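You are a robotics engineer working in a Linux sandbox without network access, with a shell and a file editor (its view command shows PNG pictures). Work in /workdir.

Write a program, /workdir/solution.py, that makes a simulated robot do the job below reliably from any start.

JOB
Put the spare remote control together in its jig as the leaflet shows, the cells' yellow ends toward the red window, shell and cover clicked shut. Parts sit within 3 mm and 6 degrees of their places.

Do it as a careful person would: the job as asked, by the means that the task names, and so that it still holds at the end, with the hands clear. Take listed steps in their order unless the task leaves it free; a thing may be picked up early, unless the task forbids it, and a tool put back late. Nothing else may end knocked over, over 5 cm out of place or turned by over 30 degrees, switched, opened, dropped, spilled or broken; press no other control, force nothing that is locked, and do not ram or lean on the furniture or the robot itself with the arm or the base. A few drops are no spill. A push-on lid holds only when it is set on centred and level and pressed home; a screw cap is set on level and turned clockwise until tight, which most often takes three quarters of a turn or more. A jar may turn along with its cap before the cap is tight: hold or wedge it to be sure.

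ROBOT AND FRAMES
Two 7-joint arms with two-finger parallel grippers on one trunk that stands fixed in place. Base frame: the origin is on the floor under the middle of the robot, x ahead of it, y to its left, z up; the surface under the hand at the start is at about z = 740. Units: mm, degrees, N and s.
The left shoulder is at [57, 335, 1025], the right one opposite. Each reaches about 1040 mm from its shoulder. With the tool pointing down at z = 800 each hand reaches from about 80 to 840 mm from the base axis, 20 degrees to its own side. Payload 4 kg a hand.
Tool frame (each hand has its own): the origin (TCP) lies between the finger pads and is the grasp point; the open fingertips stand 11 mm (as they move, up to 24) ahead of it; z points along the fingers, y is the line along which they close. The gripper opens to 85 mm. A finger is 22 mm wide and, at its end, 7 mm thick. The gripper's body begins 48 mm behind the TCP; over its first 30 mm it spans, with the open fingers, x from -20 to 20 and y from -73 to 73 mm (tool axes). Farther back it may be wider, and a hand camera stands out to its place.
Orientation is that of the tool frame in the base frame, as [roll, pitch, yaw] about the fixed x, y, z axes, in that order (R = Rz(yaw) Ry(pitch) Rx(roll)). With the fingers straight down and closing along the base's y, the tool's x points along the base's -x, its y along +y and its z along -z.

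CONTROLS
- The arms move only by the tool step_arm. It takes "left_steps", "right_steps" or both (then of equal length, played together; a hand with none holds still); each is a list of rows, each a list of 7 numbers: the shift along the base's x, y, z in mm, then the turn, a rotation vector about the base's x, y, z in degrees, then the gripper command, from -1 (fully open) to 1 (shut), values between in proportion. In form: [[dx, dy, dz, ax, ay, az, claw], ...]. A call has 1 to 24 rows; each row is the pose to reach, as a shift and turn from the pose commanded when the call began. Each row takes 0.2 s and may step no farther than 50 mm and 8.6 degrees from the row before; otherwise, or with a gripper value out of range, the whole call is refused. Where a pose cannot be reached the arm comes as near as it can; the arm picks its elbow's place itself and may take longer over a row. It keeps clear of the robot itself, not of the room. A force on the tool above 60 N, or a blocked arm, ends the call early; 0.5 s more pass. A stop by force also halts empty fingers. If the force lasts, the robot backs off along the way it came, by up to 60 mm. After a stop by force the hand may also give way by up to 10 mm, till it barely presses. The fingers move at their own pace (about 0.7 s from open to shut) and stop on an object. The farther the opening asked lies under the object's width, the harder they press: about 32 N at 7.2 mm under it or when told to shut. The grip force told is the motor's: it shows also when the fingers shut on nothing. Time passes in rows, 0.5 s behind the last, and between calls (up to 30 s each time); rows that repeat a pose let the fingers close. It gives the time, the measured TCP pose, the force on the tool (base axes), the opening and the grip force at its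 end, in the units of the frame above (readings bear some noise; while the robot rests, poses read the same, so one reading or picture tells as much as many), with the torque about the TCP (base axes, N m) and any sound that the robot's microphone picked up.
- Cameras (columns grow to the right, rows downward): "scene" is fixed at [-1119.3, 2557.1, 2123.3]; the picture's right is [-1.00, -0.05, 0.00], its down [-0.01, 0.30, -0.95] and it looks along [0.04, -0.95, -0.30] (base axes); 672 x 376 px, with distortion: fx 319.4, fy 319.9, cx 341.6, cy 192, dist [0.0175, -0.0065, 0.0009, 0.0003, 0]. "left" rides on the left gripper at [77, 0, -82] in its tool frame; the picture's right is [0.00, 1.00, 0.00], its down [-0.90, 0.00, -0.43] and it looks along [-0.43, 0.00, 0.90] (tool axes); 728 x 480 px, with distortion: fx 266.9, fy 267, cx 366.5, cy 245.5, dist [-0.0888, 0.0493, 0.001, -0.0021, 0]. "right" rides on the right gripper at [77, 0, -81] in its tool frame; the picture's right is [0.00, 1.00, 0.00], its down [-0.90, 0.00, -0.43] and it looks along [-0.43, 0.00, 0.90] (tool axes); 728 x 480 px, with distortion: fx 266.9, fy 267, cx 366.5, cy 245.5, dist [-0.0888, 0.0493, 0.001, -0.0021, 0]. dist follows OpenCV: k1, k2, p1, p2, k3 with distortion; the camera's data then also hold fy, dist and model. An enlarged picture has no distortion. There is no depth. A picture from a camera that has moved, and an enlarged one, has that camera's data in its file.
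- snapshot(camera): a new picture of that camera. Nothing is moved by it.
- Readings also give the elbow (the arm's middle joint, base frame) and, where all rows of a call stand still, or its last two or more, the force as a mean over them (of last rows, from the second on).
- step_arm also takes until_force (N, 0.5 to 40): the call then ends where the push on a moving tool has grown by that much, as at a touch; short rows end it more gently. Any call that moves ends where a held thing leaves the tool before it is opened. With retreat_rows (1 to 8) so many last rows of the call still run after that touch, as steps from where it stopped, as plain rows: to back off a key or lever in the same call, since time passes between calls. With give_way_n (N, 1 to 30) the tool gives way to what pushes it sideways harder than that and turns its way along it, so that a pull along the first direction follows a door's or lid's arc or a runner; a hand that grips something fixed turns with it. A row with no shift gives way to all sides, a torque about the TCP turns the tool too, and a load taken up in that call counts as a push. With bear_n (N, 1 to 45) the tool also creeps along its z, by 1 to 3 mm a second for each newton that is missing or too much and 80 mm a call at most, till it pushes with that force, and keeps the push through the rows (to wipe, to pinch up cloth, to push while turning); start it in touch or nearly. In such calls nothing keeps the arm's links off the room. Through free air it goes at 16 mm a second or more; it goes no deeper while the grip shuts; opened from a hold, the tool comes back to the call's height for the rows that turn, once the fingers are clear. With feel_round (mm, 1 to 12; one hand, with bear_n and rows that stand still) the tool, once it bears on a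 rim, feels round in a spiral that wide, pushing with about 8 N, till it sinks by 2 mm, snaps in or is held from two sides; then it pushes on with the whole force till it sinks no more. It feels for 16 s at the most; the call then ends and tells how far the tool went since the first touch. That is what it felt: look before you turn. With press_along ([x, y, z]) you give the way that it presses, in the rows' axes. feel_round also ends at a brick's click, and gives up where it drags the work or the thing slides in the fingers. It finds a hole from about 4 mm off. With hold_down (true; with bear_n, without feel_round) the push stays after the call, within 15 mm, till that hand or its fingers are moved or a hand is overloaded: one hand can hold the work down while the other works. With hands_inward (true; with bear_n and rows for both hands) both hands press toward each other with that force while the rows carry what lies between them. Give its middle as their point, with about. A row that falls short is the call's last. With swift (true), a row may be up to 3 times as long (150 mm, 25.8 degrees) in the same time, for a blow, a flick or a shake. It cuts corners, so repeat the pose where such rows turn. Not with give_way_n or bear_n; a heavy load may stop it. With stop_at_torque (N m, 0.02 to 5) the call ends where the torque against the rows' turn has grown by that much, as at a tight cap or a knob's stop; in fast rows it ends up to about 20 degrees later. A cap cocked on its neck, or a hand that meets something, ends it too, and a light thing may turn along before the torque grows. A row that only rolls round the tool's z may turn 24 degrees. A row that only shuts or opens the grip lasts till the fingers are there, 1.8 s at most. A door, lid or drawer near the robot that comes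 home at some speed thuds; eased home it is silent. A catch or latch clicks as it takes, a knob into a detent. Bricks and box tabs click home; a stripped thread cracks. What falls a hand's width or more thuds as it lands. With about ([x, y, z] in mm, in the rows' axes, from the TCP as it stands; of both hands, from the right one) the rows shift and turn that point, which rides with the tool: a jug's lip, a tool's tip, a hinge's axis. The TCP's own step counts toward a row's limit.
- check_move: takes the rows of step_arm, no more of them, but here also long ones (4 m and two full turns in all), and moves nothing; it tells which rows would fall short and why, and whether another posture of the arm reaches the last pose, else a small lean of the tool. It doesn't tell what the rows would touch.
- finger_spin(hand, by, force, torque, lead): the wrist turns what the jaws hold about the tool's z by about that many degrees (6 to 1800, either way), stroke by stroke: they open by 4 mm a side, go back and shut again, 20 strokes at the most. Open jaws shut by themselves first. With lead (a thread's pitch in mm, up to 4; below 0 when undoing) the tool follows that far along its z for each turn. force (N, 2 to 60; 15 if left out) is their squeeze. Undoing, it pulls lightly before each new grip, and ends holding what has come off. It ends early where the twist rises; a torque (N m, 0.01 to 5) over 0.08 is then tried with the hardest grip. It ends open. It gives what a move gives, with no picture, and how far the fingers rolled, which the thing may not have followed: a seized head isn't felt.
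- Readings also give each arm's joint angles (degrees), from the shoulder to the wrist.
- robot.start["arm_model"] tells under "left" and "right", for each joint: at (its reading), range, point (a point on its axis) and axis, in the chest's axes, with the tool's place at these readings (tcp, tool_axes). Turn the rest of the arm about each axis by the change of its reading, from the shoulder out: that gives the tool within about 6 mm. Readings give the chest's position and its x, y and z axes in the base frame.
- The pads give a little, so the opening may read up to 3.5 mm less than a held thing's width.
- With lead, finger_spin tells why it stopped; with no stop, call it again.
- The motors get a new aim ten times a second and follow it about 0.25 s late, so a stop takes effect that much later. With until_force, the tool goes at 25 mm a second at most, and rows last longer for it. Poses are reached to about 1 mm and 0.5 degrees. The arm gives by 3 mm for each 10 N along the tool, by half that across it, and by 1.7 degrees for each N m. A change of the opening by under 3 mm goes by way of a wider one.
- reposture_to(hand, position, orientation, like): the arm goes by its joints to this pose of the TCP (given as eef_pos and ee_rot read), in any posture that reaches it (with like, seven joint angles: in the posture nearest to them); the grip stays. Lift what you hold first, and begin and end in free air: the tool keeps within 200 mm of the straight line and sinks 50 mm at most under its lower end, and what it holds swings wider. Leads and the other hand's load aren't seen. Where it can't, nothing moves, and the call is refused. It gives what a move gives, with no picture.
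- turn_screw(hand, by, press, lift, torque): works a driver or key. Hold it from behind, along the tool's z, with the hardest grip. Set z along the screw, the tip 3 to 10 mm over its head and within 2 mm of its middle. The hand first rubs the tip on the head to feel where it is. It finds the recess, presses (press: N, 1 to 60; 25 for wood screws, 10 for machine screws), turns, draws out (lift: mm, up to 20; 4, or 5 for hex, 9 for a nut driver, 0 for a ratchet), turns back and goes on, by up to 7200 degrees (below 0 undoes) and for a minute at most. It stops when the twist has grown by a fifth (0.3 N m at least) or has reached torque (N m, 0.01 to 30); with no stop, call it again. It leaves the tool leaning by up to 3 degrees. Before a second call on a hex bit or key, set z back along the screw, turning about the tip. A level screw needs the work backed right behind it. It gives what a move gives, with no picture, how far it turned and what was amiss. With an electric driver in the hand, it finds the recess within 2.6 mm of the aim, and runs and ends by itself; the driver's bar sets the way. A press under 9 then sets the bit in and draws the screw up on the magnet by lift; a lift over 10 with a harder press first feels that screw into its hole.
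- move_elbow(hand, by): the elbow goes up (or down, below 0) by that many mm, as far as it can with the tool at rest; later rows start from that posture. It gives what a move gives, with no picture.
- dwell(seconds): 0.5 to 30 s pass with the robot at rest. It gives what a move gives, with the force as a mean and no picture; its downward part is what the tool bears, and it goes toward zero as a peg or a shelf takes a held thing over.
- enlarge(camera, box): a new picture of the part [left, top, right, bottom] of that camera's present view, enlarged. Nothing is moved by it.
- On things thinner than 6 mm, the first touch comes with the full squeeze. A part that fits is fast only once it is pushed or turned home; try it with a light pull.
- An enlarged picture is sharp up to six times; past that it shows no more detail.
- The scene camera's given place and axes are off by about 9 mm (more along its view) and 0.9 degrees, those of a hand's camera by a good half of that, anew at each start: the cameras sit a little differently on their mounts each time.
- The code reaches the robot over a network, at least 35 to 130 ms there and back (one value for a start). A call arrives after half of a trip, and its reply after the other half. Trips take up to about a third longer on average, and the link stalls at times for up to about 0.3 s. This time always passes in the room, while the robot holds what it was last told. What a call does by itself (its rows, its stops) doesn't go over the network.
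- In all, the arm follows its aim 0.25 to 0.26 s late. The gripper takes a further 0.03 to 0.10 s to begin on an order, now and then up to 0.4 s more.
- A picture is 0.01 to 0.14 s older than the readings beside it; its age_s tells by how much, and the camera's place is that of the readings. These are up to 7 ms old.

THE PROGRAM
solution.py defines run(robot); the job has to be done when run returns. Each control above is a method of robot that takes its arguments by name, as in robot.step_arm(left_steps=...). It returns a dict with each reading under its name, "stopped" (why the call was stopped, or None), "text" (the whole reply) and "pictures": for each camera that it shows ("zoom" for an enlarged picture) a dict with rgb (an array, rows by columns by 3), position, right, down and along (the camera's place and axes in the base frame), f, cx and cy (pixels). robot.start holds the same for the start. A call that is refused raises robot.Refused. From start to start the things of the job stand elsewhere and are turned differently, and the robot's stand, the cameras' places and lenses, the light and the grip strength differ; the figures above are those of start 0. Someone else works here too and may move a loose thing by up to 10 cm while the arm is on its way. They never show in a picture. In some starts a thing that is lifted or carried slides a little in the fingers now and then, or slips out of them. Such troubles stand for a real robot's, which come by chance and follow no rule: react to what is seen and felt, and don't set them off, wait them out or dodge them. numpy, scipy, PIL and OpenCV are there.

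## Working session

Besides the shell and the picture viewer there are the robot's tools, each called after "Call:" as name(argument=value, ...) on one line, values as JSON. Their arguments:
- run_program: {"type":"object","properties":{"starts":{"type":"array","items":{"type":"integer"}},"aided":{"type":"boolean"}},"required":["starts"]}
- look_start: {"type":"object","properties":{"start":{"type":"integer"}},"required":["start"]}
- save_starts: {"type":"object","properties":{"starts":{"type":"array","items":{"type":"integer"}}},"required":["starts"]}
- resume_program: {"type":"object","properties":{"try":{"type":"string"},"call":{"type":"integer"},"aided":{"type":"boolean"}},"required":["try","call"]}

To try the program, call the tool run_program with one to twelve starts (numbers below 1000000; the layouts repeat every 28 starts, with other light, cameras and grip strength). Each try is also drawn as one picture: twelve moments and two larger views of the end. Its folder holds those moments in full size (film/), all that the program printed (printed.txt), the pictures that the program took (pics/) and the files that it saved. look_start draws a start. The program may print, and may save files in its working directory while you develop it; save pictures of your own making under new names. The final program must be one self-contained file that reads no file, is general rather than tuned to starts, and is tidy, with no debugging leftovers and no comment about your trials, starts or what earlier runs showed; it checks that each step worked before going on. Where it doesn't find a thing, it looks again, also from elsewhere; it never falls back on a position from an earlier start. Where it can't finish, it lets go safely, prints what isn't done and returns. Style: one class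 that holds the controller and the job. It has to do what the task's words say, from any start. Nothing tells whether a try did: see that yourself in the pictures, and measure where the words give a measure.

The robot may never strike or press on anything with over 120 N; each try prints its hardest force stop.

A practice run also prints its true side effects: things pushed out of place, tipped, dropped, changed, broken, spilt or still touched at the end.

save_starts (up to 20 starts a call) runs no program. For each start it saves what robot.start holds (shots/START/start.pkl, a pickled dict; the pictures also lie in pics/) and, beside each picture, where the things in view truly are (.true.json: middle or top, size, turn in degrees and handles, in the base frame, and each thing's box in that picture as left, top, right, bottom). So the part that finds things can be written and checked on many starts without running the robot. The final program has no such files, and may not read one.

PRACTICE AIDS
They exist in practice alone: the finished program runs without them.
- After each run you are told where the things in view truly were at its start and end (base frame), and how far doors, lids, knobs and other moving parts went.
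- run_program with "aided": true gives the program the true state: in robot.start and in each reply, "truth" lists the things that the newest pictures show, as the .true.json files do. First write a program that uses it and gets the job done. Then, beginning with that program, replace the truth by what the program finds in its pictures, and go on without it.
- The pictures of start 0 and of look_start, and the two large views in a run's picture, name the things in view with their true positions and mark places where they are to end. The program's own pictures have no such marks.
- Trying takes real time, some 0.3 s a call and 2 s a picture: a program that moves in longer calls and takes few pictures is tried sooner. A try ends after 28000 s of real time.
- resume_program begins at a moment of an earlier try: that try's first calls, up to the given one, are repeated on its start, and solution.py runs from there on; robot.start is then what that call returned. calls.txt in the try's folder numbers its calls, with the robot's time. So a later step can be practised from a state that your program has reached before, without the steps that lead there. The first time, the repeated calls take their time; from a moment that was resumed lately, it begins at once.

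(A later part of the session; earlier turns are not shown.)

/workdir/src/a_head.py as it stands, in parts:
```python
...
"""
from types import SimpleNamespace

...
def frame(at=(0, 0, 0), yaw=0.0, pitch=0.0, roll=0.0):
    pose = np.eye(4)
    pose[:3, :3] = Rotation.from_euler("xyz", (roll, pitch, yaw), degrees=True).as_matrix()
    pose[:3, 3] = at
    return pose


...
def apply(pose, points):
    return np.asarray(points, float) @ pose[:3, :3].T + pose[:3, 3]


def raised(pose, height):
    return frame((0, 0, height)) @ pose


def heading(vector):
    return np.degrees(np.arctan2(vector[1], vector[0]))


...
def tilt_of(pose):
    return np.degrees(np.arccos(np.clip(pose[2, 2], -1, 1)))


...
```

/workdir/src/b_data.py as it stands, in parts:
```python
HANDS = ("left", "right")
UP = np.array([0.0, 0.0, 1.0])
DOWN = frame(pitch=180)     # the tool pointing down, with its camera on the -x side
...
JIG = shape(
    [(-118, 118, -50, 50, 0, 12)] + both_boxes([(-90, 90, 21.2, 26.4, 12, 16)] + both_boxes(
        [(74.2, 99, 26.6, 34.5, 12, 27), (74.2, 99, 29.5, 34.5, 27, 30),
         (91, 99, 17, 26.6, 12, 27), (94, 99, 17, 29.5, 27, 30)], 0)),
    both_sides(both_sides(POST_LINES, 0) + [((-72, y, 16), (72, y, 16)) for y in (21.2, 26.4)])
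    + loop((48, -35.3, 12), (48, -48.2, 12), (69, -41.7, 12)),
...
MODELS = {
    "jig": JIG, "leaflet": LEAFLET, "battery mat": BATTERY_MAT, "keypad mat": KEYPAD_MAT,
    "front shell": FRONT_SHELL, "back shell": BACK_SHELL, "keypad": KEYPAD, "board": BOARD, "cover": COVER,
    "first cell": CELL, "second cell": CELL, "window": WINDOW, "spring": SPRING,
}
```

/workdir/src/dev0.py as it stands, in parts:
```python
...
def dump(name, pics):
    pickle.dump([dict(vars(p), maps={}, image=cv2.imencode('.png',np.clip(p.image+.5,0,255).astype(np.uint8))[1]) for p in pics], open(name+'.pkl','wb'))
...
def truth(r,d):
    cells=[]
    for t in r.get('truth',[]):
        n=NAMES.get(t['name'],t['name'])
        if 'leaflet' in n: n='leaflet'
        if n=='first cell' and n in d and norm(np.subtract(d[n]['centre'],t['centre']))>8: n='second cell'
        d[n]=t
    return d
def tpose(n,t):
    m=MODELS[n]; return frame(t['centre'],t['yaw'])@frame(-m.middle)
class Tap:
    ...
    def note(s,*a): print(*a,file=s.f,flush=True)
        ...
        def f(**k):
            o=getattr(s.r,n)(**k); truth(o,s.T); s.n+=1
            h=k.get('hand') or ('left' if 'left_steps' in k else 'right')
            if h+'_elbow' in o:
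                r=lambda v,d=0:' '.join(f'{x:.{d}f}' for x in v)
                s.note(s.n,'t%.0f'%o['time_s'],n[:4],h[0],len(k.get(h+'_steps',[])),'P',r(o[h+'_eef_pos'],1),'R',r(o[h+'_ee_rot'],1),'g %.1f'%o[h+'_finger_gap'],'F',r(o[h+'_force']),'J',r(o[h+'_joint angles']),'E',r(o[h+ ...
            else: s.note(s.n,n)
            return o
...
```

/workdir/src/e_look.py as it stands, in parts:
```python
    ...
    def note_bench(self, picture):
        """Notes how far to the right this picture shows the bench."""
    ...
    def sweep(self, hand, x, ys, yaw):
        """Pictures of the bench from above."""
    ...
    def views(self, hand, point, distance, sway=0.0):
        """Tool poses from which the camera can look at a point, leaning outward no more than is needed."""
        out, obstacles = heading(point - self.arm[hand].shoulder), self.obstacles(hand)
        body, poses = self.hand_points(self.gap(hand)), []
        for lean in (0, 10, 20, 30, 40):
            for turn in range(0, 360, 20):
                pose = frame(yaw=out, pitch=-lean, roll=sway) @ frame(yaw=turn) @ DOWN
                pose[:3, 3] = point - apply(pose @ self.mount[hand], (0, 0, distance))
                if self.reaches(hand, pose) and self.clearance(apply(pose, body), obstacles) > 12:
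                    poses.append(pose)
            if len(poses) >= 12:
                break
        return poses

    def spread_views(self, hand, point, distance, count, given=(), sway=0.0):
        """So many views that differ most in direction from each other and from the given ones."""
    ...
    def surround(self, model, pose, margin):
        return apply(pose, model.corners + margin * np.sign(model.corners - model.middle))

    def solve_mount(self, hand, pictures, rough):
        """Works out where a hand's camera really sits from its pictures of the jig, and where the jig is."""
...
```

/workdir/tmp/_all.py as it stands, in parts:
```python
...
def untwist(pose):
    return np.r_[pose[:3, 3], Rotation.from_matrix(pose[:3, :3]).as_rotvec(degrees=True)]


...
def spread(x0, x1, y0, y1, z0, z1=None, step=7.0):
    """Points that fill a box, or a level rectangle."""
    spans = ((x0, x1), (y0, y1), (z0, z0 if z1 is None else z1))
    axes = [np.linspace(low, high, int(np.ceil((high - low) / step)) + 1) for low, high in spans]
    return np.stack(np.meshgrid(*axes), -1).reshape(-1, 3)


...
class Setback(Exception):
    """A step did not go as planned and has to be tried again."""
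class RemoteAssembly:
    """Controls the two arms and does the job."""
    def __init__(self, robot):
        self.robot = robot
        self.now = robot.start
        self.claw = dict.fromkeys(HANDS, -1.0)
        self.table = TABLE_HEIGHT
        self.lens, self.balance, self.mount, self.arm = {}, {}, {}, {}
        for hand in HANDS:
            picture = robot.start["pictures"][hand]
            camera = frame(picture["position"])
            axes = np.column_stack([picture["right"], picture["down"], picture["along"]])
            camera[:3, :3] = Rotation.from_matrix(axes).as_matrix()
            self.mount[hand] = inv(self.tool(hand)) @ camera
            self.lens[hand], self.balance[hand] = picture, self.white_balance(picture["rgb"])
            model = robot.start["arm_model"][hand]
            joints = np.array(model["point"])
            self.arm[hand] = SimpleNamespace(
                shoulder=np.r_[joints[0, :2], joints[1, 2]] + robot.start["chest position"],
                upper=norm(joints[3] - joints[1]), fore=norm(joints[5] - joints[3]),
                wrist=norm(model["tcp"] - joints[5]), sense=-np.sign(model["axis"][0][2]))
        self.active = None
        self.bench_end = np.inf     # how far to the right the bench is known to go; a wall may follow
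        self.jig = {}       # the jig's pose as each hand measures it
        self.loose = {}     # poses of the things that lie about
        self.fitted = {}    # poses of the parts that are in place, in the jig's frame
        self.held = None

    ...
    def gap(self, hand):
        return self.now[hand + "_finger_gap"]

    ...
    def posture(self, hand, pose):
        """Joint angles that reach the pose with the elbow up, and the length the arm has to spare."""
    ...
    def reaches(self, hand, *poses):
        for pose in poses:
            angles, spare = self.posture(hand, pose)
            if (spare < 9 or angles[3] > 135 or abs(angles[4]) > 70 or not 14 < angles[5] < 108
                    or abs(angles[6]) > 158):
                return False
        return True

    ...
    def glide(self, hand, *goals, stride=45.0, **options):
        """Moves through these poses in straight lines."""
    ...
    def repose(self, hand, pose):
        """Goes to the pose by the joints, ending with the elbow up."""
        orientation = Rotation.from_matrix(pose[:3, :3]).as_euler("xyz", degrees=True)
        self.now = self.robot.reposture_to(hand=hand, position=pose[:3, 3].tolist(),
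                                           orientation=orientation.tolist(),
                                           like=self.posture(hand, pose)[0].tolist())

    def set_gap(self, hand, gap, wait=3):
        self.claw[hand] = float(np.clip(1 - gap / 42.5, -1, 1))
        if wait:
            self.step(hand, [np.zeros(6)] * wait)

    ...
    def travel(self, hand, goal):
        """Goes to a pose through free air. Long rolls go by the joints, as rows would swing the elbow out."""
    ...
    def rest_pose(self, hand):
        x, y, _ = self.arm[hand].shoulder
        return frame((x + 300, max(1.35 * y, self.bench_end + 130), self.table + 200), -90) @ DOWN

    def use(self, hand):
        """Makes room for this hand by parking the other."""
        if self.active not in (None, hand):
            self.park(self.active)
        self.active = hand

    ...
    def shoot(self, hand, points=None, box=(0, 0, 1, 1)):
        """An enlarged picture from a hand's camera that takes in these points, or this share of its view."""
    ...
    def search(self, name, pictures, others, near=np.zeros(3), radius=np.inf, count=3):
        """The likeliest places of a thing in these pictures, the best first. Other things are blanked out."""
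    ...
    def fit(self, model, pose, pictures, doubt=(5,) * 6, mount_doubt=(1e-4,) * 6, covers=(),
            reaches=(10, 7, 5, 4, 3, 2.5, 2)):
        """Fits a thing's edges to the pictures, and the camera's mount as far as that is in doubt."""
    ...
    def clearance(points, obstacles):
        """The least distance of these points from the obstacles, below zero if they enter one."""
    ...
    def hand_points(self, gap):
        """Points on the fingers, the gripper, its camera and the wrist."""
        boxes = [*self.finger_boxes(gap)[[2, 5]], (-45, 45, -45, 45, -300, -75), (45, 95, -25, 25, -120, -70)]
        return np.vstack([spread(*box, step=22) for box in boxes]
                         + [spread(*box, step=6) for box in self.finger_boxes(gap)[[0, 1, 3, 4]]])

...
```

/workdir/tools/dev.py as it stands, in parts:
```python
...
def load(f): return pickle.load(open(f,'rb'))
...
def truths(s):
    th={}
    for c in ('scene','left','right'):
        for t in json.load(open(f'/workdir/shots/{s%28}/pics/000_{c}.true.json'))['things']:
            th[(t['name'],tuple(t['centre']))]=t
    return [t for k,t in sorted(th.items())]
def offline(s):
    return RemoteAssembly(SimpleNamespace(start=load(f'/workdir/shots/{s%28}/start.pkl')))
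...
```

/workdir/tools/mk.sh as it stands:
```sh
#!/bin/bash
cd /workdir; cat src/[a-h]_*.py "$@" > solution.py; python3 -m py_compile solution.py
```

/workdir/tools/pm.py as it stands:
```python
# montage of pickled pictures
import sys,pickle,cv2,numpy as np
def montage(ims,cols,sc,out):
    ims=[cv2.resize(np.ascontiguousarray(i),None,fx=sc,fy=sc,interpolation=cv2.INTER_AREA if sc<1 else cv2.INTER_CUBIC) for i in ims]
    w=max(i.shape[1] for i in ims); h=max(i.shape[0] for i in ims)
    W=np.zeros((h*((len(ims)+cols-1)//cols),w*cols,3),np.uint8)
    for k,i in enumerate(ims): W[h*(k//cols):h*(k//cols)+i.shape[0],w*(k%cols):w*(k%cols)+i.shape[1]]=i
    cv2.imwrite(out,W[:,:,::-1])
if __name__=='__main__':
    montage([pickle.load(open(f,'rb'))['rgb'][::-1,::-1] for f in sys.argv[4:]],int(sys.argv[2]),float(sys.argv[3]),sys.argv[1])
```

View /workdir/tmp/a.png

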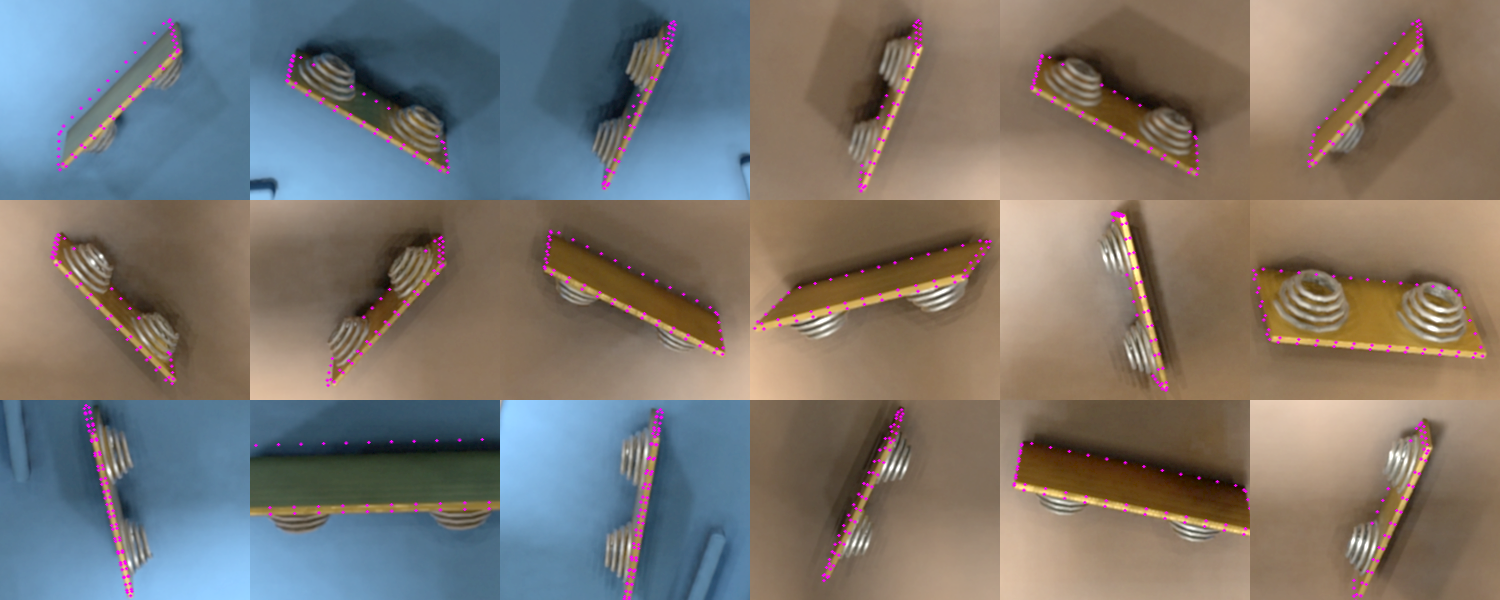

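```bash
cd /workdir && sed -i 's/self\.loose/self.things/g' src/*.py && sed -i 's/c\.loose/c.things/g' src/dev*.py && python3 - <<'E'
s=open('src/b_data.py').read()
s=s.rstrip('\n')+'''


def part(host, seat, grips, depth, **more):
    """How a part is fitted: the thing it goes into, its place in that thing's frame, and how it is held.

    A grip is the direction of the pads, the place of the fingertips on the part, and its width there.
    Depth is how far above its place the part can first touch anything.
    """
    grips = [SimpleNamespace(turn=turn, at=np.array(at, float), width=width) for turn, at, width in grips]
    more = dict(turns=(0,), slides=(0,), drop=0.0, presses=(), force=8.0) | more
    return SimpleNamespace(host=host, seat=frame(seat), grips=grips, depth=depth, **more)


# In the order of the leaflet.
PARTS = {
    "front shell": part("jig", (0, 0, 16), [(0, (0, 0, 0.8), 52)], 14, slides=(0, -20, 20)),
    "keypad": part("front shell", (16, 0, -3.7), [(0, (0, 0, 5.0), 43)], 11, slides=(0, -15, 15), drop=6.3),
    "board": part("front shell", (-4, 0, 3.8), [(0, (0, 0, 4), 11.6), (90, (0, 0, 4), 15.2)], 4),
    "window": part("front shell", (85, 0, 2.3), [(90, (0, 0, 11), 4.8)], 5, turns=(0, 180)),
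    "back shell": part("front shell", (0, 0, 7.3), [(0, (8, 0, 5), 52)], 16, slides=(0, -20, 20)),
    "spring": part("back shell", (-85.2, 0, 2), [(90, (0, 0, 6.5), 4.9)], 15, drop=8.3),
    "first cell": part("back shell", (-57.3, 8.8, 9), [(0, (0, 0, -2), 14)], 15, slides=(0, -8, 8), drop=5.6),
    "second cell": part("back shell", (-57.3, -8.8, 9), [(0, (0, 0, -2), 14)], 15, slides=(0, -8, 8), drop=8.5),
    "cover": part("back shell", (-60, 0, 12.3), [(0, (0, 0, 1.5), 52)], 7, turns=(0, 180), slides=(0, -12, 12)),
}
'''
open('src/b_data.py','w').write(s)
E
cat > src/f_plan.py <<'E'
    # ------------------------------------------------------------------ planning

    def seat(self, name):
        """Where a part belongs, going by where its host was last measured."""
        host = PARTS[name].host
        place = self.things[host]
        height = self.table if host == "jig" else self.seat(host)[2, 3]
        return frame((*place[:2, 3], height), heading(place[:3, 0])) @ PARTS[name].seat

    def holds(self, name, grips):
        """The ways to hold a part, each with a cost: its grip and the tool's pose in the part's frame."""
        holds = []
        for grip in grips:
            for turn, lean, slide in product((0, 180), range(-40, 41, 5), PARTS[name].slides):
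                pose = frame(yaw=grip.turn + turn) @ DOWN @ frame(pitch=lean)
                tip = self.tip(grip.width)
                pose[:3, 3] = grip.at + (slide, 0, 0) - apply(pose, (-7 * np.tanh(5 * pose[2, 0]), 0, tip - 3))
                pose[2, 3] += grip.at[2] - apply(pose, [(-11, 0, tip), (11, 0, tip)])[:, 2].min()
                cost = (lean / 12) ** 2 + abs(slide) / 10 + grips.index(grip)
                holds.append(SimpleNamespace(cost=cost, width=grip.width, pose=pose))
        return sorted(holds, key=lambda hold: hold.cost)

    def opening_for(self, name, hand, hold, pose):
        """The widest useful opening with which the hand can come down round a part, if there is one."""
        tool, obstacles = pose @ hold.pose, self.obstacles(hand, name)
        if self.reaches(hand, tool, tool @ frame((0, 0, -30)), raised(tool, 35)):
            shut = self.clearance(apply(tool, self.hand_points(hold.width)), obstacles)
            for extra in (16, 10, 6) * (shut > 0.2):
                body = self.hand_points(hold.width + extra)
                if min(self.clearance(apply(tool @ frame((0, 0, -back)), body), obstacles)
                       for back in (0, 15, 30)) > min(1.5, shut - 0.1):
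                    return hold.width + extra
        return None

    def plan_move(self, name, start, goals, grips):
        """The hand and the hold that take a part from one pose to one of the others, if any do."""
        options = [(hold.cost + norm(start[:3, 3] - self.arm[hand].shoulder) / 300, hand, hold, goal)
                   for hold in self.holds(name, grips) for hand in HANDS for goal in goals]
        for _, hand, hold, goal in sorted(options, key=lambda option: option[0]):
            tool = goal @ hold.pose
            if self.reaches(hand, tool, raised(tool, 35)):
                opening = self.opening_for(name, hand, hold, start)
                if opening:
                    return SimpleNamespace(hand=hand, hold=hold, opening=opening, goal=goal)
        return None
E
sed -i 's/^from types import SimpleNamespace/from itertools import product\nfrom types import SimpleNamespace/' src/a_head.py
cat > tmp/pl.py <<'E'
exec(open('tools/dev.py').read())
def world(s):
    c=offline(s); T={}; truth({'truth':truths(s)},T)
    c.things={n:tpose(n,t) for n,t in T.items() if n in MODELS}
    J=c.things['jig']; c.things['leaflet']=frame((J[0,3]+195,J[1,3],740),-90); c.bench_end=J[1,3]-625
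    return c,T
if __name__=='__main__':
  for s in range(28):
    c,T=world(s); o=f'{s:2d} {c.things["jig"][:2,3]}'
    for n,p in PARTS.items():
        if n not in c.things: o+=f' {n}:??'; c.things[n]=c.seat(n); continue
        P=c.things[n]; S=[c.seat(n)@frame(yaw=t) for t in p.turns]
        r=c.plan_move(n,P,S,p.grips)
        lean=lambda r:'%s%.0f'%(r.hand[0].upper(),180-tilt_of(r.hold.pose))
        if r: o+=f' {n[:1]+n[-1]}:{lean(r)}'
        else:
            G=[frame((480,0,750),y) for y in range(0,360,45)]
            a=c.plan_move(n,P,G,p.grips); b=[x for x in [c.plan_move(n,g,S,p.grips) for g in G] if x]
            o+=f' {n[:1]+n[-1]}:[{lean(a) if a else "XXX"}>{lean(min(b,key=lambda r:r.hold.cost)) if b else "XXX"}]'
        c.things[n]=S[0]
    print(o,flush=True)
E
time python3 tmp/pl.py
```

```text
Traceback (most recent call last):
  File "/workdir/tmp/pl.py", line 13, in <module>
    r=c.plan_move(n,P,S,p.grips)
  File "/workdir/tmp/_all.py", line 848, in plan_move
    opening = self.opening_for(name, hand, hold, start)
  File "/workdir/tmp/_all.py", line 834, in opening_for
    for extra in (16, 10, 6) * (shut > 0.2):
                 ~~~~~~~~~~~~^~~~~~~~~~~~~~
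TypeError: can't multiply sequence by non-int of type 'numpy.bool'

real	0m0.502s
user	0m0.608s
sys	0m0.030s
```

```bash
cd /workdir && python3 - <<'E'
s=open('src/f_plan.py').read()
s=s.replace("for extra in (16, 10, 6) * (shut > 0.2):","for extra in (16, 10, 6) if shut > 0.2 else ():")
open('src/f_plan.py','w').write(s)
E
time python3 tmp/pl.py
```

```text
 0 [680. 100.] fl:L0 kd:L0 bd:L25 ww:R0 bl:R10 sg:R25 fl:L0 sl:L0 cr:L5
 1 [580.  50.] fl:L0 kd:L0 bd:L0 ww:R0 bl:R10 sg:R0 fl:R0 sl:R0 cr:R0
 2 [630.   0.] fl:L0 kd:L0 bd:L5 ww:R0 bl:R5 sg:R0 fl:R0 sl:L25 cr:R0
 3 [680.  50.] fl:L0 kd:L0 bd:L5 ww:R0 bl:R10 sg:L0 fl:L0 sl:L0 cr:[XXX>L0]Traceback (most recent call last):
  File "/workdir/tmp/pl.py", line 9, in <module>
    c,T=world(s); o=f'{s:2d} {c.things["jig"][:2,3]}'
        ~~~~~^^^
  File "/workdir/tmp/pl.py", line 5, in world
    J=c.things['jig']; c.things['leaflet']=frame((J[0,3]+195,J[1,3],740),-90); c.bench_end=J[1,3]-625
      ~~~~~~~~^^^^^^^
KeyError: 'jig'

real	0m2.861s
user	0m2.733s
sys	0m0.064s
```

```bash
cd /workdir && python3 - <<'E'
s=open('tmp/pl.py').read()
s=s.replace("    c.things={n","""    for f in glob.glob(f'runs/*_start{s}/truth.pkl'):
        t=load(f)
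        if isinstance(t,dict) and len(t)>len(T): T=t
    if 'jig' not in T: T['jig']=dict(centre=[T['leaflet']['centre'][0]-295,T['leaflet']['centre'][1],755],yaw=-90)
    c.things={n""")
s=s.replace("""o+=f' {n[:1]+n[-1]}:[{lean(a)""","""o+=(f' {P[:2,3]}y{heading(P[:3,0]):.0f}t{T[n]["tilt"]}' if not a else '')+f' {n[:1]+n[-1]}:[{lean(a)""")
open('tmp/pl.py','w').write(s)
E
time python3 tmp/pl.py
```

```text
 0 [680. 100.] fl:L0 kd:L0 bd:L25 ww:R0 bl:R10 sg:R25 fl:L0 sl:L0 cr:L5
 1 [580.  50.] fl:L0 kd:L0 bd:L0 ww:R0 bl:R10 sg:R0 fl:R0 sl:R0 cr:R0
 2 [630.   0.] fl:L0 kd:L0 bd:L5 ww:R0 bl:R5 sg:R0 fl:R0 sl:L25 cr:R0
 3 [680.  50.] fl:L0 kd:L0 bd:L5 ww:R0 bl:R10 sg:L0 fl:L0 sl:L0 [ 651. -339.]y13t6 cr:[XXX>L0]
 4 [730. 150.] fl:L0 kd:L0 bd:[L20>L0] ww:R15 [ 856. -108.]y-86t0 bl:[XXX>L0] sg:L0 fl:L0 sl:L0 cr:L35
 5 [680.   0.] fl:L0 kd:L0 bd:L0 ww:R0 bl:[R25>L0] sg:L0 fl:[R25>L0] sl:R5 cr:R10
 6 [630.   0.] fl:L0 kd:L0 bd:L10 ww:R0 bl:R0 sg:R0 fl:R0 sl:R0 cr:R0
 7 [630.   0.] fl:L0 kd:L0 bd:L0 ww:R0 bl:R0 sg:R0 fl:R0 sl:R0 [ 531. -384.]y-63t6 cr:[XXX>L0]
 8 [630. -50.] fl:L0 kd:L0 bd:L10 ww:R0 bl:R0 spring:?? fl:R0 sl:R0 [ 695. -473.]y168t6 cr:[XXX>L0]
 9 [580.   0.] fl:L0 kd:L0 bd:L0 ww:R0 bl:R0 sg:R0 fl:R0 sl:L0 cr:R0
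10 [680. 100.] fl:L0 kd:L0 bd:L0 ww:R0 [ 800. -180.]y-90t0 bl:[XXX>L0] sg:[L20>L0] fl:L20 sl:L0 cr:R25
11 [680.  50.] fl:L0 kd:L0 bd:L5 ww:R0 bl:R5 sg:L5 fl:L0 sl:[L40>L0] cr:R15
12 [680. 100.] fl:L0 kd:L0 bd:L20 ww:R0 [ 905. -218.]y-64t3 bl:[XXX>L0] sg:L0 fl:L0 sl:R20 cr:R25
13 [580. -50.] fl:L0 kd:L0 bd:L0 ww:R0 bl:R0 sg:R0 fl:R0 sl:L5 cr:R0
14 [630. -50.] fl:L0 kd:L0 bd:L5 ww:R0 bl:R0 spring:?? fl:R0 sl:R0 [ 770. -202.]y-36t6 cr:[XXX>L0]
15 [680.  50.] fl:L0 kd:L0 bd:L0 ww:R0 bl:R5 sg:R15 fl:R20 sl:L0 cr:R15
16 [580. 100.] fl:L0 kd:L0 bd:L0 ww:R0 bl:R0 sg:[R0>L0] fl:R5 sl:R0 cr:R0
17 [580. 100.] fl:L0 kd:L0 bd:L0 ww:R0 bl:R0 sg:R5 fl:R5 sl:L0 cr:L25
18 [630.   0.] fl:L0 kd:L0 bd:L10 ww:R0 bl:L10 sg:R0 fl:R0 sl:R0 cr:R0
19 [680.  50.] fl:L0 kd:L0 bd:L0 ww:R0 bl:L30 sg:R15 fl:[R0>L0] sl:L0 [818.  -3.]y95t0 cr:[XXX>L0]
20 [680. -50.] fl:L5 kd:L10 bd:[L15>R0] ww:R0 [805. -38.]y-91t0 bl:[XXX>R0] sg:R5 fl:R0 [ 631.85 -193.01]y-176t0 sl:[XXX>L0] cr:R0
21 [730.  50.] fl:L5 kd:L10 bd:L15 ww:R5 bl:[R5>L10] sg:R25 fl:L0 sl:R30 cr:R35
22 [630.   0.] fl:L0 kd:L0 bd:L10 ww:R0 bl:R0 sg:R0 fl:R0 sl:R0 [ 918. -392.]y-64t0 cr:[XXX>R0]
23 [630. 150.] fl:L0 kd:L0 bd:L0 ww:R0 bl:L40 sg:L0 fl:L15 sl:L10 cr:L5
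24 [580.  50.] fl:L0 kd:L0 bd:L0 ww:R0 bl:R0 sg:R0 fl:R0 sl:R0 cr:R0
25 [630.  50.] fl:L0 kd:L0 bd:L5 ww:R0 bl:[R20>L0] sg:R5 fl:R5 [619.15 -78.02]y-8t65 sl:[XXX>L0] [ 681. -385.]y-168t6 cr:[XXX>L0]
26 [630. 150.] fl:L0 kd:L0 bd:L0 ww:R0 bl:R10 sg:L0 [809.11 -24.1 ]y-42t8 fl:[XXX>L0] sl:L0 cr:R20
27 [580. -50.] fl:L0 kd:L0 bd:L0 ww:R0 bl:R0 sg:[R30>L0] fl:R0 sl:R0 cr:R0
real	0m56.623s
user	0m51.393s
sys	0m0.177s
```

```bash
cd /workdir && python3 - <<'E'
s=open('src/b_data.py').read()
s=s[:s.index('def part(')]+'''def part(host, seat, grips, spare, depth, **more):
    """How a part is fitted: the thing it goes into, its place in that thing's frame, and how it is held.

    A grip is the direction of the pads, the place of the fingertips on the part, and its width there;
    a spare grip serves only to bring the part nearer. Depth is how far above its place the part can
    first touch anything, and drop how far above it the fingers have to let go.
    """
    grips, spare = [[SimpleNamespace(turn=turn, at=np.array(at, float), width=width) for turn, at, width in kind]
                    for kind in (grips, spare)]
    more = dict(turns=(0,), slides=(0,), drop=0.0, presses=(), force=8.0) | more
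    return SimpleNamespace(host=host, seat=frame(seat), grips=grips, spare=spare, depth=depth, **more)


def cell(side, drop):
    return part("back shell", (-57.3, side * 8.8, 9), [(0, (0, 0, -2), 14)], [(90, (0.4, 0, -4), 49.8)], 15,
                slides=(0, -8, 8), drop=drop, presses=[(0, 0, 7)])


# In the order of the leaflet.
PARTS = {
    "front shell": part("jig", (0, 0, 16), [(0, (0, 0, 0.8), 52)], [], 14, slides=(0, -20, 20)),
    "keypad": part("front shell", (16, 0, -3.7), [(0, (0, 0, 5.0), 43)], [], 11, slides=(0, -15, 15), drop=6.3,
                   presses=[(0, 0, 7.3)]),
    "board": part("front shell", (-4, 0, 3.8), [(0, (0, 0, 4), 11.6), (90, (0, 0, 4), 15.2)], [], 4,
                  presses=[(0, 0, 13.6)]),
    "window": part("front shell", (85, 0, 2.3), [(90, (0, 0, 11), 4.8)], [(0, (0, 0, 10), 30)], 5, turns=(0, 180),
                   presses=[(0, 0, 21)]),
    "back shell": part("front shell", (0, 0, 7.3), [(0, (8, 0, 5), 52)], [(90, (-88.9, 0, 9.8), 2.2)], 16,
                       slides=(0, -20, 20), presses=[(0, 0, 19.3), (60, 0, 19.3)], force=35.0),
    "spring": part("back shell", (-85.2, 0, 2), [(90, (0, 0, 6.5), 4.9)], [(0, (-2.1, 0, 5), 31)], 15, drop=8.3),
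    "first cell": cell(1, 5.6),
    "second cell": cell(-1, 8.5),
    "cover": part("back shell", (-60, 0, 12.3), [(0, (0, 0, 1.5), 52)], [(90, (0, 0, 1.5), 60)], 7, turns=(0, 180),
                  slides=(0, -12, 12), presses=[(0, 0, 7)], force=35.0),
}
'''
open('src/b_data.py','w').write(s)
s=open('src/f_plan.py').read()
s=s[:s.index('    def opening_for')]+'''    def opening_for(self, name, hand, hold, pose):
        """The widest useful opening with which the hand can come down round a part, if there is one."""
        tool, obstacles = pose @ hold.pose, self.obstacles(hand, name)
        if self.reaches(hand, tool, tool @ frame((0, 0, -35)), raised(tool, 35)):
            shut = self.clearance(apply(tool, self.hand_points(hold.width)), obstacles)
            for extra in (16, 10, 6) if shut > 0.2 else ():
                body = self.hand_points(hold.width + extra)
                way = np.vstack([apply(tool @ frame((0, 0, -back)), body) for back in (0, 15, 30)])
                if (self.clearance(way, obstacles) > min(1.5, shut - 0.1)
                        and self.clearance(way, [(pose, MODELS[name].boxes)]) > 0.5):
                    return hold.width + extra
        return None

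    def plan_move(self, name, start, goals, grips, limit=np.inf):
        """The hand and the hold that take a part from one pose to one of the others, if any do."""
        options = [(hold.cost + norm(start[:3, 3] - self.arm[hand].shoulder) / 300, hand, hold, goal)
                   for hold in self.holds(name, grips) if hold.cost < limit for hand in HANDS for goal in goals]
        openings = {}
        for _, hand, hold, goal in sorted(options, key=lambda option: option[0]):
            if self.reaches(hand, goal @ hold.pose, raised(goal @ hold.pose, 35)):
                if (hand, id(hold)) not in openings:
                    openings[hand, id(hold)] = self.opening_for(name, hand, hold, start)
                if openings[hand, id(hold)]:
                    return SimpleNamespace(hand=hand, hold=hold, opening=openings[hand, id(hold)], goal=goal)
        return None

    def free_spot(self, radius, *but):
        """A bare place on the bench that both hands reach with ease."""
        obstacles = self.obstacles("left", *but)[1:]
        disc = spread(-radius, radius, -radius, radius, 3, step=10)
        disc = disc[norm(disc, axis=1) < radius + 1]
        spots = spread(360, 600, -300, 300, self.table, step=20)
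        for spot in sorted(spots, key=lambda spot: norm(spot[:2] - (490, self.things["jig"][1, 3] / 2))):
            if self.clearance(spot + disc, obstacles) > 10:
                return spot
        raise Setback("there is no free place on the bench")

    def plan(self, name):
        """The next move of a part: to its place if a good hold allows that, or else to a spot in between."""
        part, model, start = PARTS[name], MODELS[name], self.things[name]
        seats = [self.seat(name) @ frame(yaw=turn) for turn in part.turns]
        direct = self.plan_move(name, start, seats, part.grips)
        if direct and direct.hold.cost < 4:
            return direct
        spot = self.free_spot(norm((model.high - model.low)[:2]) / 2 + 25, name) - model.low[2] * UP
        stops = [frame(spot, yaw) for yaw in range(0, 360, 30)]
        onward = [self.plan_move(name, stop, seats, part.grips) for stop in stops]
        least = min([move.hold.cost for move in onward if move], default=np.inf)
        if direct and direct.hold.cost < least + 2:
            return direct
        stops = [stop for stop, move in zip(stops, onward) if move and move.hold.cost < least + 0.3]
        stops.sort(key=lambda stop: -stop[:3, 0] @ start[:3, 0])
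        move = self.plan_move(name, start, stops, part.grips + part.spare) or direct
        if not move:
            raise Setback(f"no hand can take the {name}")
        return move
'''
open('src/f_plan.py','w').write(s)
s=open('tmp/pl.py').read()
s=s[:s.index("if __name__")]+'''def one(s):
    c,T=world(s); o=f'{s:2d}'
    for n,p in PARTS.items():
        if n not in c.things: c.things[n]=c.seat(n); continue
        if T[n]['tilt'] and 'cell' not in n: c.things[n]=raised(c.things[n],3)
        lean=lambda r:'%s%.0f/%.0f'%(r.hand[0].upper(),180-tilt_of(r.hold.pose),r.hold.width)
        t0=time.time(); w=''
        for k in range(3):
            try: r=c.plan(n)
            except Setback: w+=f'XXX{c.things[n][:2,3]}'; break
            w+=lean(r)+'>'; c.things[n]=r.goal
            if r.goal[2,3]>752: break
        if k or 'X' in w or r.hold.cost>3: o+=f' {n}:{w}({time.time()-t0:.0f}s)'
        c.things[n]=c.seat(n)
    return o
from multiprocessing import Pool
if __name__=='__main__':
    with Pool(2) as p: print('\\n'.join(p.map(one,range(28))))
'''
open('tmp/pl.py','w').write(s)
E
export OMP_NUM_THREADS=1; time python3 tmp/pl.py
```

```text
 0 board:L25/15>L0/12>(1s) spring:R0/5>L0/5>(0s)
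 1
 2 second cell:R5/50>R0/14>(0s)
 3
 4 board:L20/15>L0/12>(0s) back shell:R25/2>L0/52>(1s) cover:R0/52>L0/52>(0s)
 5 back shell:R10/2>L0/52>(1s) first cell:L20/50>L0/14>(1s)
 6
 7
 8
 9
10 back shell:R15/2>L0/52>(1s) spring:L20/5>L0/5>(0s) cover:R0/52>L0/52>(0s)
11 second cell:R20/50>L0/14>(1s)
12 back shell:R25/2>L0/52>(1s) second cell:R20/14>(0s) cover:R0/52>L0/52>(0s)
13
14
15
16 spring:R0/5>L0/5>(0s)
17 cover:R5/60>L0/52>(1s)
18
19 back shell:R0/52>L0/52>(0s) first cell:R0/14>L0/14>(0s) cover:R25/60>L0/52>(1s)
20 board:L15/12>R0/12>(0s) back shell:L20/2>R0/52>(1s) second cell:R0/50>R0/14>(2s)
21 back shell:R5/52>L10/52>(0s) spring:R0/5>L0/5>(0s) second cell:R5/14>L0/14>(0s) cover:R0/52>L0/52>(0s)
22 cover:R35/60>R0/52>(1s)
23 back shell:R5/2>L0/52>(1s)
24
25 back shell:R5/2>L0/52>(0s) second cell:XXX[619.15 -78.02](5s)
26 first cell:XXX[809.11 -24.1 ](2s)
27 spring:R30/5>R0/5>(1s)
real	0m18.721s
user	0m28.185s
sys	0m0.208s
```

```bash
cd /workdir && python3 - <<'E'
s=open('src/f_plan.py').read()
s=s.replace('''                pose[:3, 3] = grip.at + (slide, 0, 0) - apply(pose, (-7 * np.tanh(5 * pose[2, 0]), 0, tip - 3))
''','''                pose[:3, 3] = (grip.at + apply(frame(yaw=grip.turn), (slide, 0, 0))
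                               - apply(pose, (-7 * np.tanh(5 * pose[2, 0]), 0, tip - 3)))
''').replace("abs(slide) / 10 + grips.index(grip)","abs(slide) / 10 + grip.cost")
open('src/f_plan.py','w').write(s)
s=open('src/b_data.py').read()
s=s.replace('''    grips, spare = [[SimpleNamespace(turn=turn, at=np.array(at, float), width=width) for turn, at, width in kind]
                    for kind in (grips, spare)]
''','''    grips, spare = [[SimpleNamespace(turn=turn, at=np.array(at, float), width=width, cost=cost)
                     for turn, at, width in kind] for kind, cost in ((grips, 0), (spare, 3))]
''')
open('src/b_data.py','w').write(s)
E
cat > src/g_handle.py <<'E'

    # ------------------------------------------------------------------ handling

    def settle(self, hand, goal):
        """Corrects the last of a move."""
        for _ in range(3):
            miss = untwist(inv(self.tool(hand)) @ goal)
            if norm(miss[:3]) < 0.35 and norm(miss[3:]) < 0.25:
                return
            self.glide(hand, goal)

    def lower(self, hand, goal, force, stride=4.0):
        """Moves to a pose, gently. Tells whether a touch ended the move."""
        return self.glide(hand, goal, stride=stride, until_force=force)

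    def pick(self, name, move):
        hand, model, pose = move.hand, MODELS[name], self.things[name]
        tool = pose @ move.hold.pose
        self.use(hand)
        self.set_gap(hand, move.opening, wait=0)
        self.travel(hand, tool @ frame((0, 0, -35)))
        self.settle(hand, tool @ frame((0, 0, -35)))
        check = self.refit(name, [self.shoot(hand, self.surround(model, pose, 8))], pose, 1.0)
        self.note('hover', name, untwist(inv(pose) @ check.pose), check.quality)
        if check.quality < 0.35 or abs(apply(check.pose, model.corners) - apply(pose, model.corners)).max() > 3:
            raise Setback(f"the {name} is not where it was")
        touched = self.lower(hand, tool @ frame((0, 0, -4)), 6)
        if not touched:
            self.settle(hand, tool @ frame((0, 0, -4)))
            self.lower(hand, tool, 6, stride=2)
        if norm((self.tool(hand) - tool)[:3, 3]) > 2:
            raise Setback(f"the fingers met something over the {name}")
        self.set_gap(hand, 0, wait=5)
        self.note('grip', name, untwist(inv(tool) @ self.tool(hand)), self.gap(hand))
        self.held = SimpleNamespace(name=name, hand=hand, pose=inv(self.tool(hand)) @ pose, gap=self.gap(hand))
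        del self.things[name]
        self.glide(hand, raised(self.tool(hand), 35), stride=10)
        self.weigh_up(hand)

    def weigh_up(self, hand):
        """Measures how the part sits in the fingers."""
        name, tool = self.held.name, self.tool(hand)
        pose, model = tool @ self.held.pose, MODELS[name]
        picture = self.shoot(hand, self.surround(model, pose, 8))
        self.keep('held_' + name, [picture], pose)
        closing = abs(self.held.pose[1, :3])
        find = self.fit(model, pose, [picture], np.r_[2 - 1.5 * closing, 1 + 3 * closing], reaches=(20, 14, 10, 7, 5, 4, 3))
        self.note('held', name, untwist(inv(pose) @ find.pose), find.quality, self.gap(hand))
        if find.quality > 0.35:
            self.held.pose = inv(tool) @ find.pose

    def place(self, move, depth, drop):
        hand, name = move.hand, self.held.name
        over = raised(move.goal, depth + 6)
        self.travel(hand, raised(over, 8) @ inv(self.held.pose))
        self.weigh_up(hand)
        self.glide(hand, over @ inv(self.held.pose))
        self.settle(hand, over @ inv(self.held.pose))
        touched = self.lower(hand, raised(move.goal, drop - 1.5) @ inv(self.held.pose), 5, stride=2)
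        self.note('down', name, touched, untwist(inv(move.goal) @ self.tool(hand) @ self.held.pose), self.now[hand + '_force'])
        self.let_go(hand, move.hold.width)
        self.things[name] = move.goal

    def let_go(self, hand, width):
        self.set_gap(hand, width + 6, wait=4)
        self.held = None
        self.glide(hand, raised(self.tool(hand), 35), stride=10)

    def press(self, name, point, force):
        """Presses on a point of a part with shut fingers. Gives how far above its place it then is."""
        seat = self.seat(name)
        options = [(abs(lean) / 5 + (hand != self.active) + abs(self.posture(hand, pose)[0][6] - self.now[hand + "_joint angles"][6]) / 200, hand, pose)
                   for hand in HANDS for turn in (0, 180) for lean in range(-20, 21, 5)
                   for pose in [seat @ frame(point, turn + 90 * (name == 'window')) @ DOWN @ frame(pitch=lean) @ frame((0, 0, -self.tip(0)))]
                   if self.reaches(hand, pose, raised(pose, 25))]
        _, hand, pose = min(options, key=lambda option: option[0])
        self.use(hand)
        self.set_gap(hand, 0, wait=0)
        self.travel(hand, raised(pose, 25))
        for push in (3, force):
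            self.lower(hand, raised(pose, -3 - push / 2), push, stride=2)
            self.note('press', name, push, apply(inv(seat), apply(self.tool(hand), [(-11, 0, self.tip(0)), (11, 0, self.tip(0))]))[:, 2].min() - point[2], self.now[hand + '_force'])
        self.glide(hand, raised(pose, 25), stride=10)
E
cat >> src/e_look.py <<'E'
    def refit(self, name, pictures, pose, doubt):
        covers = [(place, MODELS[other].boxes) for other, place in self.things.items() if other != name]
        return self.fit(MODELS[name], pose, pictures, np.full(6, doubt), covers=covers)

    def close_ups(self, name, pose, hand=None, count=3, distance=160, margin=16):
        """Pictures of a place from several sides."""
        model = MODELS[name]
        middle = apply(pose, model.middle)
        hand = hand or min(HANDS, key=lambda hand: norm(middle - self.arm[hand].shoulder) - 60 * (hand == self.active))
        self.use(hand)
        self.set_gap(hand, 85, wait=0)
        pictures = []
        for view in self.spread_views(hand, middle, distance, count):
            self.travel(hand, view)
            pictures.append(self.shoot(hand, self.surround(model, pose, margin)))
        return pictures

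    def calibrate(self, hand):
        """Looks at the jig from all round."""
        jig, pictures, views = self.things["jig"], [], []
        self.use(hand)
        for x, distance, count in ((0, 180, 3), (-80, 200, 1), (80, 200, 1), (0, 290, 1)):
            for view in self.spread_views(hand, apply(jig, (x, 0, 15)), distance, count, views):
                self.travel(hand, view)
                views.append(view)
                pictures.append(self.shoot(hand, self.surround(JIG, jig, 18)))
        return pictures

E
python3 - <<'E'
s=open('/workdir/src/e_look.py').read()
s=s.replace("body, poses = self.hand_points(self.gap(hand)), []","body, poses = self.hand_points(85), []")
open('/workdir/src/e_look.py','w').write(s)
E
cat >> src/dev0.py <<'E'
def fmt(a):
    if isinstance(a,(np.ndarray,list,tuple)): return '['+' '.join(fmt(x) for x in a)+']'
    return '%.2f'%a if isinstance(a,float) and abs(a)<1 else '%.1f'%a if isinstance(a,float) else str(a)
def _note(self,*a):
    line=' '.join(map(fmt,a))
    if hasattr(self.robot,'note'):
        self.robot.note('##',line); print(self.robot.n,line,file=open('notes.txt','a'))
def _keep(self,name,pics,*more):
    if hasattr(self.robot,'note'):
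        name='%04d_%s'%(self.robot.n,name.replace(' ','_')); dump(name,pics)
        pickle.dump(dict(more=more,things=self.things,mount=self.mount,table=self.table,bench_end=self.bench_end,T=self.robot.T,held=self.held,claw=self.claw,active=self.active),open(name+'.st','wb'))
RemoteAssembly.note=_note; RemoteAssembly.keep=_keep
def terr(c,n,pose):
    T=c.robot.T; ks=[k for k in T if k==n or ('cell' in k and 'cell' in n)]
    if not ks: return None
    t=min((T[k] for k in ks),key=lambda t:norm(apply(pose,MODELS[n].middle)-t['centre']))
    return np.r_[apply(pose,MODELS[n].middle)-t['centre'],(heading(pose[:3,0])-t['yaw']+180)%360-180,t['tilt']]
E
cat > src/dev3.py <<'E'
def run(robot):
    robot=Tap(robot); c=RemoteAssembly(robot); pics=[]
    c.note_bench(c.shoot('right'))
    for h in ('right','left'): c.repose(h,c.rest_pose(h))
    pics+=c.sweep('left',650,(560,350,140),-90)
    pics+=c.sweep('right',650,(-460,-280,-100,60),-90)
    c.things={n:tpose(n,t) for n,t in robot.T.items() if n in MODELS}
    J=c.things['jig']; c.things['leaflet']=frame((J[0,3]+195,J[1,3],740),-90)
    c.keep('survey',pics)
    for h in ('right','left'):
        pics=c.calibrate(h); f=c.solve_mount(h,pics,J); c.keep('jig_'+h,pics); c.note('cal',h,f.quality,untwist(inv(J)@f.pose))
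    c.things['jig']=f.pose
    for n,p in PARTS.items():
      try:
        for k in range(3):
            P=c.things[n]; pics=c.close_ups(n,P); others={a:b for a,b in c.things.items() if a!=n}
            c.keep('close_'+n,pics,P)
            r=c.search(n,pics,others,apply(P,MODELS[n].middle),20,3)
            e=terr(c,n,r[0].pose) if r else None
            c.note('seen',n,*([r[0].colours,r[0].quality,e] if r else []))
            if not r or norm(e[:3])>4:
                c.things.update({a:tpose(a,t) for a,t in robot.T.items() if a==n}); continue
            c.things[n]=r[0].pose
            m=c.plan(n); seat=c.seat(n); final=norm((m.goal-seat)[:3,3])<1
            c.note('plan',n,m.hand,180-tilt_of(m.hold.pose),m.hold.width,m.opening,final)
            c.pick(n,m); c.place(m,p.depth if final else 0,p.drop if final else 0)
            if final: break
        for k in range(2):
            pics=c.close_ups(n,c.things[n],count=2); c.keep('set_'+n,pics,c.things[n]); f=c.refit(n,pics,c.things[n],2)
            c.note('set',n,untwist(inv(m.goal)@f.pose),f.quality,'truth',terr(c,n,m.goal))
            if k or not p.presses: break
            for q in p.presses: c.press(n,q,p.force)
        c.things[n]=f.pose if f.quality>0.4 else m.goal
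      except (Setback,robot.Refused) as e:
        print(n,'FAILED',str(e)[:200]); break
    print(c.now['time_s'])
E
tools/mk.sh src/dev0.py src/dev3.py; python3 tmp/pl.py | grep -E "XXX|back"
```

```text
 4 board:L20/15>L0/12>(0s) back shell:R25/2>L0/52>(1s) cover:R0/52>L0/52>(0s)
 5 back shell:R25/52>L0/52>(1s) first cell:R25/14>L0/14>(1s)
10 back shell:R15/2>L0/52>(1s) spring:L20/5>L0/5>(0s) cover:R0/52>L0/52>(0s)
12 back shell:R25/2>L0/52>(1s) second cell:R20/14>(0s) cover:R0/52>L0/52>(0s)
19 back shell:R0/52>L0/52>(0s) first cell:R0/14>L0/14>(0s) cover:R20/60>L0/52>(1s)
20 board:L15/12>R0/12>(0s) back shell:L20/2>R0/52>(1s) second cell:R0/50>R0/14>(2s)
21 back shell:R5/52>L10/52>(0s) spring:R0/5>L0/5>(0s) second cell:R5/14>L0/14>(0s) cover:R0/52>L0/52>(0s)
23 back shell:R5/2>L0/52>(1s)
25 back shell:R20/52>L0/52>(0s) second cell:R0/50>L0/14>(2s)
26 first cell:XXX[809.11 -24.1 ](2s)
```

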